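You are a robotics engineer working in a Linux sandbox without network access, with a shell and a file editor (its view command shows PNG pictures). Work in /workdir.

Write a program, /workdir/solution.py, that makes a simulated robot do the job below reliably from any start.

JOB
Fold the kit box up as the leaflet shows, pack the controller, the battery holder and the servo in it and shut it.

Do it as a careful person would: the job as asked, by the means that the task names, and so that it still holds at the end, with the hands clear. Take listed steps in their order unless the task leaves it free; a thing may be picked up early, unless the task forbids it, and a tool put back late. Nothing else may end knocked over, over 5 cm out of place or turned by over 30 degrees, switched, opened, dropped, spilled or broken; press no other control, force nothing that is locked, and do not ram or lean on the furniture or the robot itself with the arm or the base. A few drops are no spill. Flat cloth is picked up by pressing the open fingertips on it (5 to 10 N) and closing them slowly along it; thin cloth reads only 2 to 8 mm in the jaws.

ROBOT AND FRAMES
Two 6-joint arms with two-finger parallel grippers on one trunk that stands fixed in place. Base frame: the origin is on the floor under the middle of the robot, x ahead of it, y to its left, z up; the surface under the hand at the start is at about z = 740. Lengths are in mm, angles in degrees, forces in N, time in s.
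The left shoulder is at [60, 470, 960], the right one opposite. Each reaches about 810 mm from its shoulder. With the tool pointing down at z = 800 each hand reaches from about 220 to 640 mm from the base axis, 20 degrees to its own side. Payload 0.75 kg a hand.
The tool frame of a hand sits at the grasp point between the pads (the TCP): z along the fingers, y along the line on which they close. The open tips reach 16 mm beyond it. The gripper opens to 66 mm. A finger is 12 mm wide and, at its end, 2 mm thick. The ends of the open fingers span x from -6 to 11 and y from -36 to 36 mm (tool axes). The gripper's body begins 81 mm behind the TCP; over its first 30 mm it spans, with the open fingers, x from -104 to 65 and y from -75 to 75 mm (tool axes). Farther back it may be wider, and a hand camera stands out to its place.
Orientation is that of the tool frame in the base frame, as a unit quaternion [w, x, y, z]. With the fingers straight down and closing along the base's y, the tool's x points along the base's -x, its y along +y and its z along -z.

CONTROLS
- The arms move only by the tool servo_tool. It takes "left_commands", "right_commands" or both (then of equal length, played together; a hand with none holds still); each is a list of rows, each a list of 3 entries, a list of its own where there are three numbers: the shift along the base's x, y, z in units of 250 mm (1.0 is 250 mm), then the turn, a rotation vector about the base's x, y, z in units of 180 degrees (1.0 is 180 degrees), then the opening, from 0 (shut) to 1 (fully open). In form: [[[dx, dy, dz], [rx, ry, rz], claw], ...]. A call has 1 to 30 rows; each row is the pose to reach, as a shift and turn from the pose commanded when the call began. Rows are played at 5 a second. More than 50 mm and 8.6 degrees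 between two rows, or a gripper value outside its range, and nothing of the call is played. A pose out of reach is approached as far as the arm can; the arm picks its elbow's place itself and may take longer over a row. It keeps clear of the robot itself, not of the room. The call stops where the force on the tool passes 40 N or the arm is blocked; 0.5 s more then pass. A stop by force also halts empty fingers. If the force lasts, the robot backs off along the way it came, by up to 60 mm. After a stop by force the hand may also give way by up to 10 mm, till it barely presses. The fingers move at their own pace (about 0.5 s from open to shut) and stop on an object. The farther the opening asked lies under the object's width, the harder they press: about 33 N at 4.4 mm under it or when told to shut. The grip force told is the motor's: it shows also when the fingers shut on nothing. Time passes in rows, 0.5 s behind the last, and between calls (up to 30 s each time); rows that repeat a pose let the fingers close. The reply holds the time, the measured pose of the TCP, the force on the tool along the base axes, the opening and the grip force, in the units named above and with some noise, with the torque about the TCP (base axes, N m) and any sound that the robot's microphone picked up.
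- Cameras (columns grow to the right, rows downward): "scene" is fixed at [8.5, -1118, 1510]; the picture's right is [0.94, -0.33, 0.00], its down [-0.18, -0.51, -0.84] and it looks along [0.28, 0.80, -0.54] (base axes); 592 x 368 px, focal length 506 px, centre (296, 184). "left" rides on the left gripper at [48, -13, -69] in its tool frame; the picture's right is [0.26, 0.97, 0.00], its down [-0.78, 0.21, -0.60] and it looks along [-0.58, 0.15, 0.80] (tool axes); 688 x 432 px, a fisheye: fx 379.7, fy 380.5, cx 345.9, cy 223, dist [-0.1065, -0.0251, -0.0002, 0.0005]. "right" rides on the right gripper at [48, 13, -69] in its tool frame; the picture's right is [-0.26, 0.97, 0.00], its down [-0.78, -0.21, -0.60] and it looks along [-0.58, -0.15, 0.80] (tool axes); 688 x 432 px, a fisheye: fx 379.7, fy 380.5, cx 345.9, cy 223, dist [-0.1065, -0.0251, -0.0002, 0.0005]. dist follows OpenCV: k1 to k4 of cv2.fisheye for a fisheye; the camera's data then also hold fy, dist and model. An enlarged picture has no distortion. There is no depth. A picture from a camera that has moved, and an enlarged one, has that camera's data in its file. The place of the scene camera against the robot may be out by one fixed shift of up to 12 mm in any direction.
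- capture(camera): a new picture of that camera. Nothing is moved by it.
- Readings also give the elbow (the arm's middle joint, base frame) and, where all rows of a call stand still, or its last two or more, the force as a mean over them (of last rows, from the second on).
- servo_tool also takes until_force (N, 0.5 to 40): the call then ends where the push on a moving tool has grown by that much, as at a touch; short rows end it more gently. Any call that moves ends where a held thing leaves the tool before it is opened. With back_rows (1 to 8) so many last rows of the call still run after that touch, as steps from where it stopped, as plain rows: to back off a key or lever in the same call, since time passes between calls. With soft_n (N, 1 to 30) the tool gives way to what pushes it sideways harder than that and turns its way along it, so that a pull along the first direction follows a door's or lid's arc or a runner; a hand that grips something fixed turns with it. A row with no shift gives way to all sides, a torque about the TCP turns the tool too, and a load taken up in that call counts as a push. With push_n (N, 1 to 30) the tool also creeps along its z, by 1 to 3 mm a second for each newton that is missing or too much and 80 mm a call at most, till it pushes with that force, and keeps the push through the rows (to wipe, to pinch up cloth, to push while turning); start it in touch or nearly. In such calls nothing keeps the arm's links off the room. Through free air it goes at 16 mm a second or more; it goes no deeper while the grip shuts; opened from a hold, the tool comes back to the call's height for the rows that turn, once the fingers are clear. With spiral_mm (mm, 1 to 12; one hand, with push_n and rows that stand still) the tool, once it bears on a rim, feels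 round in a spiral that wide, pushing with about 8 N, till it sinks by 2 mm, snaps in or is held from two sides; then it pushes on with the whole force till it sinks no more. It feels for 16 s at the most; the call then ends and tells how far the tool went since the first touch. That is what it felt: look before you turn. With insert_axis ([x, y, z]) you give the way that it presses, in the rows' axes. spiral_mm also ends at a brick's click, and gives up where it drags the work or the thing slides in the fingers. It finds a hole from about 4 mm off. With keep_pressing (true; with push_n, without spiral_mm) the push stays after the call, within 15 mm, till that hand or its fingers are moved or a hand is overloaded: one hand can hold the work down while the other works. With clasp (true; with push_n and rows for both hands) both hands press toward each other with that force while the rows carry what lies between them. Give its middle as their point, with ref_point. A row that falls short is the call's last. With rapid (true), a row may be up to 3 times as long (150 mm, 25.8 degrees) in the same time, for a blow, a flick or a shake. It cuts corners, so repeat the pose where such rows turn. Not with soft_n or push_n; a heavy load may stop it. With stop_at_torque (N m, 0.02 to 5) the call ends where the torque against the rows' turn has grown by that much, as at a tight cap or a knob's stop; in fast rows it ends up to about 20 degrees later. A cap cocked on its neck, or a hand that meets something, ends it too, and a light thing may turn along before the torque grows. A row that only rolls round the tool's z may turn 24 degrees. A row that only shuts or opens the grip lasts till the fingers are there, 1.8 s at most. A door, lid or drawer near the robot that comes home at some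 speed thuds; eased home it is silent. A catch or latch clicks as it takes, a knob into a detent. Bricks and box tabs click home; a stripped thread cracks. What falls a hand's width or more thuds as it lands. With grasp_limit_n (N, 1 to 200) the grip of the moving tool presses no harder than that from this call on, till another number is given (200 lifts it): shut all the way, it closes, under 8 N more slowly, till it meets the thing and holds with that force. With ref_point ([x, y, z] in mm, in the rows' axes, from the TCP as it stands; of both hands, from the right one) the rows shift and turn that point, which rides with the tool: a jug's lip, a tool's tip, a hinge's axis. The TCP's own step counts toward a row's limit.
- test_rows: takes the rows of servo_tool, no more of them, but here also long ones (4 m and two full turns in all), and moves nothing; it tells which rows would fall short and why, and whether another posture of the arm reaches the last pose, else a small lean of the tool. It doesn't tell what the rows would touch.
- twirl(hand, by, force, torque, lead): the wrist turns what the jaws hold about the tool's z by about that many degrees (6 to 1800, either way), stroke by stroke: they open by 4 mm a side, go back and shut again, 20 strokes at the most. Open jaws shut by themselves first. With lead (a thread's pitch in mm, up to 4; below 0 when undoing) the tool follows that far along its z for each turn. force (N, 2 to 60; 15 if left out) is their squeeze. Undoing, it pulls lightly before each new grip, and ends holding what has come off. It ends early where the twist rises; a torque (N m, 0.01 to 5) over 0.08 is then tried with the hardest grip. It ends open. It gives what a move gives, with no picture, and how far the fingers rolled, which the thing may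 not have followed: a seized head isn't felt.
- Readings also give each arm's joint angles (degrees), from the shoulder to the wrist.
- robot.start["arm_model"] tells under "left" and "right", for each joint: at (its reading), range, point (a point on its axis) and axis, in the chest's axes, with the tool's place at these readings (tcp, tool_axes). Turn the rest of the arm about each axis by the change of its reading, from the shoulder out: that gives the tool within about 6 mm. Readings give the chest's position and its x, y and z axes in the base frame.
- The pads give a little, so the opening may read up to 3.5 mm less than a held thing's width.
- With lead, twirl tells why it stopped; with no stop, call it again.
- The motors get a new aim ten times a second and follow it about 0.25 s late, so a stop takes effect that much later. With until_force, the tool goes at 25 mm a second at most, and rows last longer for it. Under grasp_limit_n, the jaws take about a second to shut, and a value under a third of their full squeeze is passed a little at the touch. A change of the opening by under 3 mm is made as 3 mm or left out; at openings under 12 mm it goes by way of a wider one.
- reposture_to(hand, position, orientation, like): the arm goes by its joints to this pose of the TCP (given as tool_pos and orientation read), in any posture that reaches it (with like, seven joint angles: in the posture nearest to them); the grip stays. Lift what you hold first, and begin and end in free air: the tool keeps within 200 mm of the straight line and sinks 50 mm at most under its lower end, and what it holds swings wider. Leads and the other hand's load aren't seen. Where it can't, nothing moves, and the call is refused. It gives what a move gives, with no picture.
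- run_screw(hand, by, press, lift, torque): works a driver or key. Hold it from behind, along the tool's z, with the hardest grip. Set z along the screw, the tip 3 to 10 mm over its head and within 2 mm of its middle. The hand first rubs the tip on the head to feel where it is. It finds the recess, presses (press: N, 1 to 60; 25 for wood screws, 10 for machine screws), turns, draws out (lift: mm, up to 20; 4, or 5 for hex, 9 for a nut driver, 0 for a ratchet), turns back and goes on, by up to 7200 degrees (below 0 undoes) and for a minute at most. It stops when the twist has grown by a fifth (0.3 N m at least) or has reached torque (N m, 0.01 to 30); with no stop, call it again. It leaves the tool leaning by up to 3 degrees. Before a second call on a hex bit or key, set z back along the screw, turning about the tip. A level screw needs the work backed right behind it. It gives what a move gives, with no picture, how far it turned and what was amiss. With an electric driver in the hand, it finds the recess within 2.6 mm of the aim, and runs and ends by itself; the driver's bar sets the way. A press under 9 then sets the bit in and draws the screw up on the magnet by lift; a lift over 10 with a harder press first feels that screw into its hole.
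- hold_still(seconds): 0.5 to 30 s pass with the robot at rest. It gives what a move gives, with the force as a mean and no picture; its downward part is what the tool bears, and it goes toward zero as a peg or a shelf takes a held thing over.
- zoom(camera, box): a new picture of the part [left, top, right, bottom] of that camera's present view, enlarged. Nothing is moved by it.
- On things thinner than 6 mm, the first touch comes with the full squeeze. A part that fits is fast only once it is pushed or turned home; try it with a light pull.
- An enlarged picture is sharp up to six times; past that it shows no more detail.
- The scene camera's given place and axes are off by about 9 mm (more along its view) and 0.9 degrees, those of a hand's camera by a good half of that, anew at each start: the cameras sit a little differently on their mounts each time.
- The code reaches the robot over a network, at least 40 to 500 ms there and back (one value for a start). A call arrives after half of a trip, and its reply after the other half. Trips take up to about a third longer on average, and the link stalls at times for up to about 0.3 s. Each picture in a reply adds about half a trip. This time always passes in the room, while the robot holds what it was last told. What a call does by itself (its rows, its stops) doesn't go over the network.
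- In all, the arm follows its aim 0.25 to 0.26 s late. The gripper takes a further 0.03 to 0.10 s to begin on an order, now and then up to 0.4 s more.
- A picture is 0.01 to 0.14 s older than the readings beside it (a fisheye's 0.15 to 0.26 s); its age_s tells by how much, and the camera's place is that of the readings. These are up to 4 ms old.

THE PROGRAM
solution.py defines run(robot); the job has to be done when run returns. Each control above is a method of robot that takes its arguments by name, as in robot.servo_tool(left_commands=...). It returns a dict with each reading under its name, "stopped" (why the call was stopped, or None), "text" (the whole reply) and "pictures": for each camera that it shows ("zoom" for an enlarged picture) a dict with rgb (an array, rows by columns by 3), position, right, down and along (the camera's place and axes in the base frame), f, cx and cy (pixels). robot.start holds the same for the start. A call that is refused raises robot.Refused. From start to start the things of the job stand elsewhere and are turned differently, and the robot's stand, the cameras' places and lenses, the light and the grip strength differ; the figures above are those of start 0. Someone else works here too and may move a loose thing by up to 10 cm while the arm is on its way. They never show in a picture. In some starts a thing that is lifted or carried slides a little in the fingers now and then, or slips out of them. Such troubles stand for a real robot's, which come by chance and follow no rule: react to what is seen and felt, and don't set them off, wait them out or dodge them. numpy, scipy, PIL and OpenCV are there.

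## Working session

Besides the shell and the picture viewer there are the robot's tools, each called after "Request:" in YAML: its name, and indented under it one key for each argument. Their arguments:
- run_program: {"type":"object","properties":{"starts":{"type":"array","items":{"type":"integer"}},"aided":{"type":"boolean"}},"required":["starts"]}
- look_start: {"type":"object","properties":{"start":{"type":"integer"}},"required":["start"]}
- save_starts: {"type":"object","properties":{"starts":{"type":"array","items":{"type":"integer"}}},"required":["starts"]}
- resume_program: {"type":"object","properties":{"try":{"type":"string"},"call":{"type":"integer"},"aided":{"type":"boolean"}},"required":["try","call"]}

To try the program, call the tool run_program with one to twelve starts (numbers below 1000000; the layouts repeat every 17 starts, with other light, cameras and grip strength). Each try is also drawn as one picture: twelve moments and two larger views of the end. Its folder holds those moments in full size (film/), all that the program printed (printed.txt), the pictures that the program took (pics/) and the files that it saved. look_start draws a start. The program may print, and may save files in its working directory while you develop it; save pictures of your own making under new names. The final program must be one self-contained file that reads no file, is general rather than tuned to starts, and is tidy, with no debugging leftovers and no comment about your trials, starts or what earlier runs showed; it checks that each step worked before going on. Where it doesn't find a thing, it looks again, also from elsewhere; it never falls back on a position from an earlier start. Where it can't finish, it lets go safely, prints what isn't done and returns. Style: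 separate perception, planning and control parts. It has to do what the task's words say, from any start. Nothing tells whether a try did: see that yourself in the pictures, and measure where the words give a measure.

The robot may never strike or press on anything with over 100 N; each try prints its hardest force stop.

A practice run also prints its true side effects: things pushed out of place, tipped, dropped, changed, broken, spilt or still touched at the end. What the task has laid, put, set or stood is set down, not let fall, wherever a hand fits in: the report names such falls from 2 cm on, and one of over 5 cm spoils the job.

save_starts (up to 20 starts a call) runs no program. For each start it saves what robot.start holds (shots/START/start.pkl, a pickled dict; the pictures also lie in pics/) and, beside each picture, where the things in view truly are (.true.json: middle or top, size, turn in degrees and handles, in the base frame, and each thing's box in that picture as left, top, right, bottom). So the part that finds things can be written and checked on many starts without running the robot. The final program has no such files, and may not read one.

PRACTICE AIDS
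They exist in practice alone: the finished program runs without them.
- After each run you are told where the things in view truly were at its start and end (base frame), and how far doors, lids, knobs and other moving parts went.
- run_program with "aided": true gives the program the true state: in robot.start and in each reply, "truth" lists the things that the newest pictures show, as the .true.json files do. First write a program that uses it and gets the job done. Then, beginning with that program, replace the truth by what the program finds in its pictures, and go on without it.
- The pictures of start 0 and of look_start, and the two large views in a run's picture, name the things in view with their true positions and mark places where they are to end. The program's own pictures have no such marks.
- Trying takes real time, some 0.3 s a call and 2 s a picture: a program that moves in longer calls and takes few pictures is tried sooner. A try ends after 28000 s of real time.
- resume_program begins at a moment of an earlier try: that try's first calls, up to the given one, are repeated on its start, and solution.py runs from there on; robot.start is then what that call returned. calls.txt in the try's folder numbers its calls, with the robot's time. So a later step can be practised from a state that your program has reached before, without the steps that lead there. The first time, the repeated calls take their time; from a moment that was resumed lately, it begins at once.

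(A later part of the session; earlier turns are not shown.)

View /tmp/a.png

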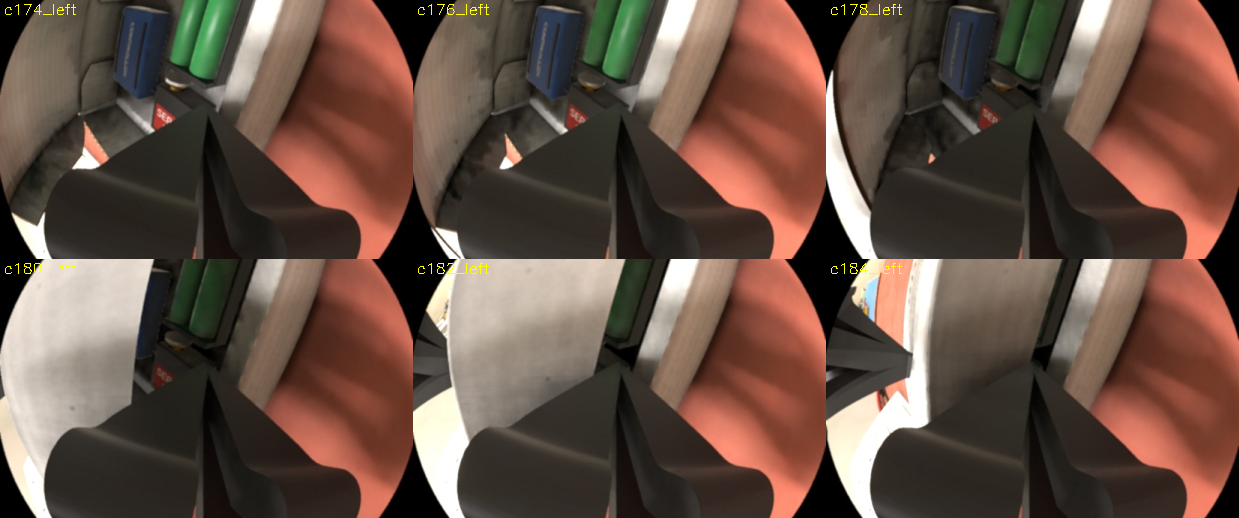

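```bash
cd /workdir && ls && ls src dev && wc -l src/*
```

```text
dev
pics
runs
shots
show.py
solution.py
src
start0
dev:
build.py
cal1.py
cal2.py
cal3.py
cal4.py
cal5.py
clear.py
core.py
dr.sh
dry.py
e1.py
exp.py
exp_pack.py
exp_tab.py
fing1.py
fing2.py
geo.py
harness.py
id1.py
id2.py
id3.py
id4.py
l.sh
last.sh
lib0.py
lidlib.py
logs.sh
mont.py
ortho0.py
ortho4.png
parts1.py
plat.py
plat2.py
room1.py
t.py
top1.py
v1.py
v2.py
vis0.py

src:
a_model.py
b_perception.py
b_things.py
b_tracking.py
c_control.py
d_planning.py
e_job.py
  297 src/a_model.py
  162 src/b_perception.py
   44 src/b_things.py
  255 src/b_tracking.py
  164 src/c_control.py
  267 src/d_planning.py
  154 src/e_job.py
 1343 total
```

```bash
cd /workdir && cat src/a_model.py src/c_control.py
```

```text
"""Folds a roll-end kit box, packs three parts in it and shuts it.

Parts of this file: models (arms, hands, box), perception, control, planning, job.
The box frame has its origin in the middle of the box's floor, on the table: u runs
across the box away from the robot, v towards the double front wall, z up.
"""
import re
from collections import namedtuple
from functools import partial

import cv2
import numpy as np
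from scipy.linalg import block_diag
from scipy.optimize import least_squares
from scipy.spatial import cKDTree
from scipy.spatial.transform import Rotation

# ----------------------------------------------------------------------------------------
# Models: frames
# ----------------------------------------------------------------------------------------

TABLE_Z = 740.0
UP = np.array([0.0, 0.0, 1.0])
DOWN = np.diag([-1.0, 1.0, -1.0])


class Failed(Exception):
    """A step of the job cannot be completed."""


def turn(vector):
    """Rotation matrix of a rotation vector in degrees."""
    return cv2.Rodrigues(np.radians(np.asarray(vector, float)))[0]


def turn_of(matrix):
    """Rotation vector in degrees of a rotation matrix."""
    return Rotation.from_matrix(matrix).as_rotvec(degrees=True)


def about_x(angle):
    return turn([angle, 0, 0])


def about_y(angle):
    return turn([0, angle, 0])


def about_z(angle):
    return turn([0, 0, angle])


def sin(angle):
    return np.sin(np.radians(angle))


def cos(angle):
    return np.cos(np.radians(angle))


def heading(x, y):
    return np.degrees(np.arctan2(y, x))


def wrap(angle, period=360.0):
    return (angle + period / 2) % period - period / 2


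def unit(vectors):
    return vectors / (np.linalg.norm(vectors, axis=-1, keepdims=True) + 1e-12)


class Pose:
    """A rigid frame: origin p and axes R."""

    def __init__(self, p=(0, 0, 0), R=np.eye(3)):
        self.p, self.R = np.array(p, float), np.array(R, float)

    def __matmul__(self, other):
        return Pose(self.p + self.R @ other.p, self.R @ other.R)

    def inverse(self):
        return Pose(-self.p @ self.R, self.R.T)

    def apply(self, points):
        return np.asarray(points, float) @ self.R.T + self.p

    def local(self, points):
        return (np.asarray(points, float) - self.p) @ self.R

    def shifted(self, shift):
        return Pose(self.p + shift, self.R)

    def nudged(self, twist):
        """Shifted by twist[:3] and turned about its own origin by twist[3:]."""
        return Pose(self.p + twist[:3], turn(twist[3:]) @ self.R)

    def twist_to(self, other):
        return np.r_[other.p - self.p, turn_of(other.R @ self.R.T)]


def on_table(place):
    """Frame on the table for a place (x, y, yaw)."""
    return Pose([place[0], place[1], TABLE_Z], about_z(place[2]))


# ----------------------------------------------------------------------------------------
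# Models: arms and hands. A hand's pose is that of the point midway between its fingertips.
# ----------------------------------------------------------------------------------------

SIDES = {"left": -1, "right": 1}
OTHER = {"left": "right", "right": "left"}
UPPER_ARM = np.array([60.0, 0.0, 300.0])
FOREARM = 300.0
TCP_TO_TIP = np.array([2.5, 0.0, 16.0])
WRIST_TO_TIP = TCP_TO_TIP + [0.0, 0.0, 199.7]
FULL_OPENING = 66.0
JOINT_LOW = np.array([-170.0, -100.0, 20.0, -170.0, 10.0, -172.0])
JOINT_HIGH = np.array([170.0, 68.0, 175.0, 170.0, 124.0, 172.0])
JOINT_STIFFNESS = np.array([58.0, 52.0, 79.0, 21.0, 21.0, 15.0])  # N mm per square degree
PLATFORM_EDGE, PLATFORM_TOP = 172.0, 832.0


def shoulder(side):
    return np.array([60.0, -470.0 * side, 960.0])


def linkage(side, q):
    """A point on each joint's axis, the axes and the hand's pose for the six joint angles."""
    base = about_z(side * q[0])
    elbow = shoulder(side) + base @ about_y(q[1]) @ UPPER_ARM
    forearm = base @ about_y(q[1] + q[2]) @ about_z(side * q[3])
    wrist = elbow + FOREARM * forearm[:, 2]
    hand = forearm @ about_y(q[4]) @ about_z(side * q[5])
    points = np.array([shoulder(side), shoulder(side), elbow, wrist, wrist, wrist])
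    axes = np.array([side * UP, base[:, 1], base[:, 1], side * forearm[:, 2], forearm[:, 1], side * hand[:, 2]])
    return points, axes, Pose(wrist + hand @ WRIST_TO_TIP, hand)


def forward(side, q):
    return linkage(side, q)[2]


def jacobian(side, q):
    """Shift and turn of the hand for a degree of each joint."""
    points, axes, hand = linkage(side, q)
    return np.hstack([np.radians(np.cross(axes, hand.p - points)), axes]).T


def weight_torques(side, q):
    """What the arm's own weight puts on each joint, in N m."""
    points, axes, hand = linkage(side, q)
    foot, elbow, wrist = points[1:4]
    centres = np.array([(foot + 2 * elbow) / 3, 0.65 * elbow + 0.35 * wrist, 0.15 * elbow + 0.85 * wrist,
                        wrist + 45 * hand.R[:, 2], wrist + hand.R @ [-15, 0, 110]])
    carried = np.triu(np.ones((6, 5)), -1) * [0.8, 0.8, 0.32, 0.4, 0.7]
    levers = carried @ centres - carried.sum(1)[:, None] * points
    return (axes * np.cross(levers, -0.00981 * UP)).sum(1)


def inverse(side, pose):
    """Joint angles, elbow up, for a hand pose; the arm is stretched if it is too far."""
    wrist = pose.p - pose.R @ WRIST_TO_TIP - shoulder(side)
    upper, crank = np.linalg.norm(UPPER_ARM), heading(UPPER_ARM[2], UPPER_ARM[0])
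    reach = min(np.linalg.norm(wrist), upper + FOREARM - 0.01)
    bend = np.degrees(np.arccos((reach**2 - upper**2 - FOREARM**2) / (2 * upper * FOREARM)))
    rise = np.degrees(np.arccos((reach**2 + upper**2 - FOREARM**2) / (2 * upper * reach)))
    swing = heading(wrist[0], wrist[1])
    lean = heading(wrist[2], np.hypot(wrist[0], wrist[1])) - rise
    M = (about_z(swing) @ about_y(lean + bend)).T @ pose.R
    pitch = heading(M[2, 2], np.hypot(M[0, 2], M[1, 2]))
    return np.array([side * swing, lean - crank, bend + crank,
                     side * heading(M[0, 2], M[1, 2]), pitch, side * heading(-M[2, 0], M[2, 1])])


def joint_margin(q):
    """Degrees by which the joint nearest to the end of its range stays within it."""
    return min((q - JOINT_LOW).min(), (JOINT_HIGH - q).min())


def read_pose(reply, name):
    """Hand pose as the motors tell it."""
    w, x, y, z = reply[name + "_orientation"]
    return Pose(reply[name + "_tool_pos"], Rotation.from_quat([x, y, z, w]).as_matrix()) @ Pose(TCP_TO_TIP)


def hand_hull(opening):
    """Points over the surface of the fingers, their rail, the cameras and the wrist, in the hand's frame."""
    points = [(x, s * (opening / 2 + y), -h) for s in (-1, 1) for h in range(0, 90, 14)
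              for x in (-5 - 0.33 * min(h, 67), 5 + 0.3 * min(h, 67)) for y in (0.1 * h, 2.4 + 0.42 * min(h, 56))]
    for low, high in (((-21, -75, 90), (17, 75, 114)), ((17, -33, 85), (63, 33, 110)),
                      ((-113, -21, 112), (-21, 21, 160)), ((-32, -35, 114), (28, 35, 240))):
        grid = [np.linspace(a, b, 2 + (b - a) // 25) for a, b in zip(low, high)]
        points += [(x, y, -h) for x in grid[0] for y in grid[1] for h in grid[2]]
    return np.array(points)


def finger_outline(opening):
    """Points on the fingers' edges as the hand camera sees them, the edges' directions and
    a point within each finger, in the hand's frame."""
    points, along, within = [], [], []
    for s in (-1, 1):
        y = s * opening / 2
        edges = (([5.0, y + 2.35 * s, 0], [0.202, 0.43 * s, -1], np.linspace(2, 36, 14)),
                 ([-4.8, y - 0.12 * s, 0], [-0.368, 0.104 * s, -1], np.linspace(2, 50, 16)),
                 ([0, y - 0.12 * s, 0], [1, 0, 0], np.linspace(-3, 3, 8)))
        for start, direction, steps in edges:
            points += [np.array(start) + step * np.array(direction) for step in steps]
            along += [direction] * len(steps)
            within += [[0, y + 2 * s, -10]] * len(steps)
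    return np.array(points), np.array(along, float), np.array(within, float)


# ----------------------------------------------------------------------------------------
# Models: the box, as panels that hinge on each other. Outlines are those of the flat blank.
# ----------------------------------------------------------------------------------------

CARD = 2.8
HALF_WIDTH = 91.5
HALF_DEPTH = 86.6
WALL = 51.0
EAR_CREASE = 83.2
INNER_CREASE = 144.5
WING_CREASE = 86.8
WING = 42.2
LID = 163.0
FLAP = 43.4
LID_CREASE = HALF_DEPTH + WALL
FLAP_CREASE = LID_CREASE + LID

Panel = namedtuple("Panel", "parent crease outward outline")


def _panel(parent, crease, outward, outline, mirror=1):
    flip = np.array([mirror, 1, 1])
    return Panel(parent, np.array([*crease, CARD / 2]) * flip, np.array([*outward, 0.0]) * flip,
                 np.array([(*corner, CARD / 2) for corner in outline[::mirror]]) * flip)


def _both_halves(half):
    return half + [(-u, v) for u, v in half[::-1]]


def _panels():
    panels = {
        "floor": _panel(None, (0, HALF_DEPTH), (0, -1), _both_halves([(91.5, -86.6), (91.5, 86.6)])),
        "front": _panel("floor", (0, HALF_DEPTH), (0, 1), _both_halves([(92.5, 86.6), (92.5, 137.6)])),
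        "top": _panel("front", (0, LID_CREASE), (0, 1), _both_halves([(88.5, 137.6), (88.2, 144.5)])),
        "inner": _panel("top", (0, INNER_CREASE), (0, 1), _both_halves(
            [(88.2, 144.5), (85.5, 195.4), (67, 195.4), (65, 198.2), (35, 198.2), (33, 195.4)])),
        "back": _panel("floor", (0, -HALF_DEPTH), (0, -1), _both_halves([(91, -137.6), (91, -86.6)])),
        "lid": _panel("back", (0, -LID_CREASE), (0, -1), _both_halves([(86.8, -300.6), (86.8, -137.6)])),
        "flap": _panel("lid", (0, -FLAP_CREASE), (0, -1), _both_halves([(70, -344), (82, -300.6)])),
    }
    for s, name in ((1, "far"), (-1, "near")):
        side = name + " side"
        panels[side] = _panel("floor", (HALF_WIDTH, 0), (1, 0),
                              [(91.5, -83.2), (142.3, -83.2), (142.3, 83.2), (91.5, 83.2)], s)
        panels[name + " front ear"] = _panel(side, (118, EAR_CREASE), (0, 1), [
            (94.7, 83.2), (140, 83.2), (140, 125), (130, 144.5), (94.7, 144.5)], s)
        panels[name + " back ear"] = _panel(side, (118, -EAR_CREASE), (0, -1), [
            (94.7, -142), (130, -142), (140, -122.5), (140, -83.2), (94.7, -83.2)], s)
        panels[name + " wing"] = _panel("lid", (WING_CREASE, -219), (1, 0), [
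            (86.8, -295), (129, -278.5), (129, -192), (114, -164), (103.5, -152), (96, -147), (86.8, -145)], s)
    return panels


PANELS = _panels()
HINGES = list(PANELS)
SLOTS = [_panel(None, (0, 0), (0, 1), [(33, 79), (33, 83.5), (67, 83.5), (67, 79)], s).outline for s in (1, -1)]
NAMES = {1: "far", -1: "near"}


def fold_axis(name):
    outward = PANELS[name].outward
    return np.array([outward[1], -outward[0], 0.0])


def chain_of(name):
    """A panel and all that lie between it and the table."""
    return [name] + chain_of(PANELS[name].parent) if name else []


def panel_frames(angles):
    """For each panel the motion from the flat blank to its folded place, in the box frame."""
    frames = {}
    for name in HINGES:
        panel = PANELS[name]
        R = turn(angles[name] * fold_axis(name))
        frames[name] = frames.get(panel.parent, Pose()) @ Pose(panel.crease - R @ panel.crease, R)
    return frames


def hinge_lines(frames):
    """A point on each crease and its axis, in the box frame."""
    return (np.array([frames[name].apply(PANELS[name].crease) for name in HINGES]),
            np.array([frames[name].R @ fold_axis(name) for name in HINGES]))


# ----------------------------------------------------------------------------------------
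# Control
# ----------------------------------------------------------------------------------------

Waypoint = namedtuple("Waypoint", "pose opening speed push", defaults=[np.zeros(3)])
ROWS_PER_SECOND = 5
ROWS_PER_CALL = 30
FAST, BRISK, SLOW, CREEP = 160.0, 70.0, 35.0, 15.0


class Stopped(Failed):
    """A move was stopped by the robot."""


class Trailing:
    """Learns how far an arm's joints come to rest from their command.

    A joint stays behind by its friction's play and sags under the arm's weight. The command itself
    is known only up to a fixed shift and turn, since rows are relative. A Kalman filter estimates
    [shift 3, turn 3, play 6, the shoulder's play by load 1, bias 6, sag 4] from the ends of moves
    through free air."""

    def __init__(self, side):
        self.side = side
        self.x = np.r_[1, 0, 8, 0, -0.3, 0, 0.16, 0.5, 0.5, 0.11, 0.21, 0.2, 0.06, np.zeros(6), 0.13, 0.1, 0.26, 0.05]
        self.P = np.diag(np.r_[2, 2, 4, 0.4, 0.2, 0.2, 0.03, 0.1, 0.07, [0.04] * 3, 0.01, [0.07] * 6,
                               0.015, 0.02, 0.08, 0.1] ** 2)

    def offsets(self, q, sense):
        """Matrix from play, bias and sag to the joints' offsets."""
        load = weight_torques(self.side, q)
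        return np.hstack([-np.diag(sense), -np.diag(load * sense)[:, 1:2], np.eye(6), np.diag(load)[:, 1:5]])

    def command(self, q, sense, push):
        """Pose to command so that the joints, turning in the given sense, arrive at q and the
        fingertips push with the given force."""
        aim = q - self.offsets(q, sense) @ self.x[6:]
        if push.any():
            aim += push @ jacobian(self.side, q)[:3] / JOINT_STIFFNESS
        pose = forward(self.side, aim)
        return Pose(pose.p - self.x[:3], pose.R @ turn(-self.x[3:6]))

    def learn(self, wanted, sense, reached):
        back = np.linalg.inv(jacobian(self.side, wanted))
        H = np.hstack([back[:, :3], back[:, 3:] @ forward(self.side, wanted).R, self.offsets(wanted, sense)])
        noise = back @ np.diag([0.65] * 3 + [0.25] * 3) ** 2 @ back.T + np.diag(0.07 + (sense == 0) * 0.7) ** 2
        self.P += np.diag(np.r_[[0.1] * 3, np.zeros(10), [0.02] * 3, [0.04] * 3, np.zeros(4)] ** 2)
        gain = self.P @ H.T @ np.linalg.inv(H @ self.P @ H.T + noise)
        self.x = self.x + gain @ wrap(reached - wanted)
        self.P = self.P - gain @ H @ self.P

    def doubt_command(self):
        self.P[:6, :6] += np.diag([3.0] * 3 + [0.4] * 3) ** 2


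class Arm:
    """One arm: turns paths of the true hand into rows for the motors."""

    def __init__(self, name, start, calibration):
        self.name, self.side, self.calibration = name, SIDES[name], calibration
        self.trailing = Trailing(self.side)
        self.note(start)
        self.commanded = Pose(read_pose(start, name).p, DOWN)
        self.goal, self.opening, self.push = self.pose, min(self.width, FULL_OPENING), np.zeros(3)
        self.wanted, self.sense, self.jaws = self.q, np.zeros(6), self.opening

    def note(self, reply):
        self.q = inverse(self.side, read_pose(reply, self.name))
        self.width = reply[self.name + "_gripper_width"]
        self.force = np.array(reply[self.name + "_force"])

    @property
    def pose(self):
        """Where the hand truly is."""
        return self.calibration.hand(self.q)

    def margin(self, pose):
        return joint_margin(self.calibration.joints(pose))

    def sample(self, path):
        """Hand poses and openings along the path, one for each row."""
        samples, pose, opening, push = [], self.goal, self.opening, self.push
        for point in path:
            twist = pose.twist_to(point.pose)
            length = max(np.linalg.norm(twist[:3]), np.linalg.norm(twist[3:] @ pose.R * [3.5, 3.5, 1.8]))
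            count = max(1, int(np.ceil(length / point.speed * ROWS_PER_SECOND - 0.2)))
            samples += [(pose.nudged(twist * part), opening + (point.opening - opening) * part, push + (point.push - push) * part)
                        for part in np.arange(1, count + 1) / count]
            pose, opening, push = point.pose, point.opening, point.push
        return samples

    def rows(self, samples):
        """Rows for one call, each joint led by its play."""
        rows, origin = [], self.commanded @ Pose(-TCP_TO_TIP)
        for pose, opening, push in samples:
            q = self.calibration.joints(pose) if np.abs(self.goal.twist_to(pose)).max() > 1e-3 else self.wanted
            moving = np.abs(q - self.wanted) > 0.04
            self.sense = np.where(moving, np.sign(q - self.wanted), self.sense)
            self.wanted = np.where(moving, q, self.wanted)
            self.commanded = self.trailing.command(self.wanted, self.sense, push)
            twist = origin.twist_to(self.commanded @ Pose(-TCP_TO_TIP))
            if abs(opening - self.jaws) > 3 or not 0 < opening < FULL_OPENING:
                self.jaws = float(min(opening, FULL_OPENING) * (opening > 7))
            rows.append([(twist[:3] / 250).tolist(), (twist[3:] / 180).tolist(), self.jaws / FULL_OPENING])
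            self.goal, self.opening, self.push = pose, opening, push
        return rows

    def rebase(self):
        """A stop leaves a command that just holds the hand where it is."""
        self.trailing.doubt_command()
        self.commanded = self.trailing.command(self.q, np.zeros(6), np.zeros(3))

    def give_up_goal(self):
        self.goal, self.push, self.wanted, self.sense = self.pose, np.zeros(3), self.q, np.zeros(6)


class Motion:
    """Plays paths on one arm or on both together."""

    def __init__(self, robot, calibrations):
        self.robot = robot
        self.arms = {name: Arm(name, robot.start, calibrations[name]) for name in SIDES}
        self.heard = ""

    def play(self, paths, free=False, **options):
        """Follow {arm name: [Waypoint]}. With free, the paths end in free air and the arms'
        trailing is learnt there."""
        samples = {name: self.arms[name].sample(path) for name, path in paths.items()}
        count = max(map(len, samples.values())) + (2 if free else 0)
        for name, poses in samples.items():
            if min(self.arms[name].margin(pose) for pose, _, _ in poses[::-2]) < min(0, joint_margin(self.arms[name].q) - 2):
                raise Failed(f"the {name} arm cannot reach")
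            poses += [poses[-1]] * (count - len(poses))
        self.heard, done = "", 0
        while done < count:
            size = -(-(count - done) // -(-(count - done) // ROWS_PER_CALL))
            rows = {name + "_commands": self.arms[name].rows(poses[done:done + size]) for name, poses in samples.items()}
            reply = self.robot.servo_tool(rapid=True, **rows, **options)
            self.note(reply)
            reason = reply["stopped"] or next((key for key in reply if "out of reach" in key), None)
            done += self.carry_on(reason, samples, count) if reason else size
        for name in paths if free else ():
            arm = self.arms[name]
            arm.trailing.learn(arm.wanted, arm.sense, arm.q)

    def carry_on(self, reason, samples, count):
        """The rows played before a stop. Card that gives between the fingers reads as a lost load,
        after which both arms take their paths and pushes up again; any other stop is raised."""
        row = re.search(r"row (\d+).*left the tool", reason)
        for name, arm in self.arms.items():
            arm.rebase()
            samples.setdefault(name, [(arm.goal, arm.opening, arm.push)] * count)
            if not row:
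                arm.give_up_goal()
        if not row:
            raise Stopped(reason)
        return max(1, int(row[1]))

    def note(self, reply):
        self.heard += reply["text"]
        for arm in self.arms.values():
            arm.note(reply)
```

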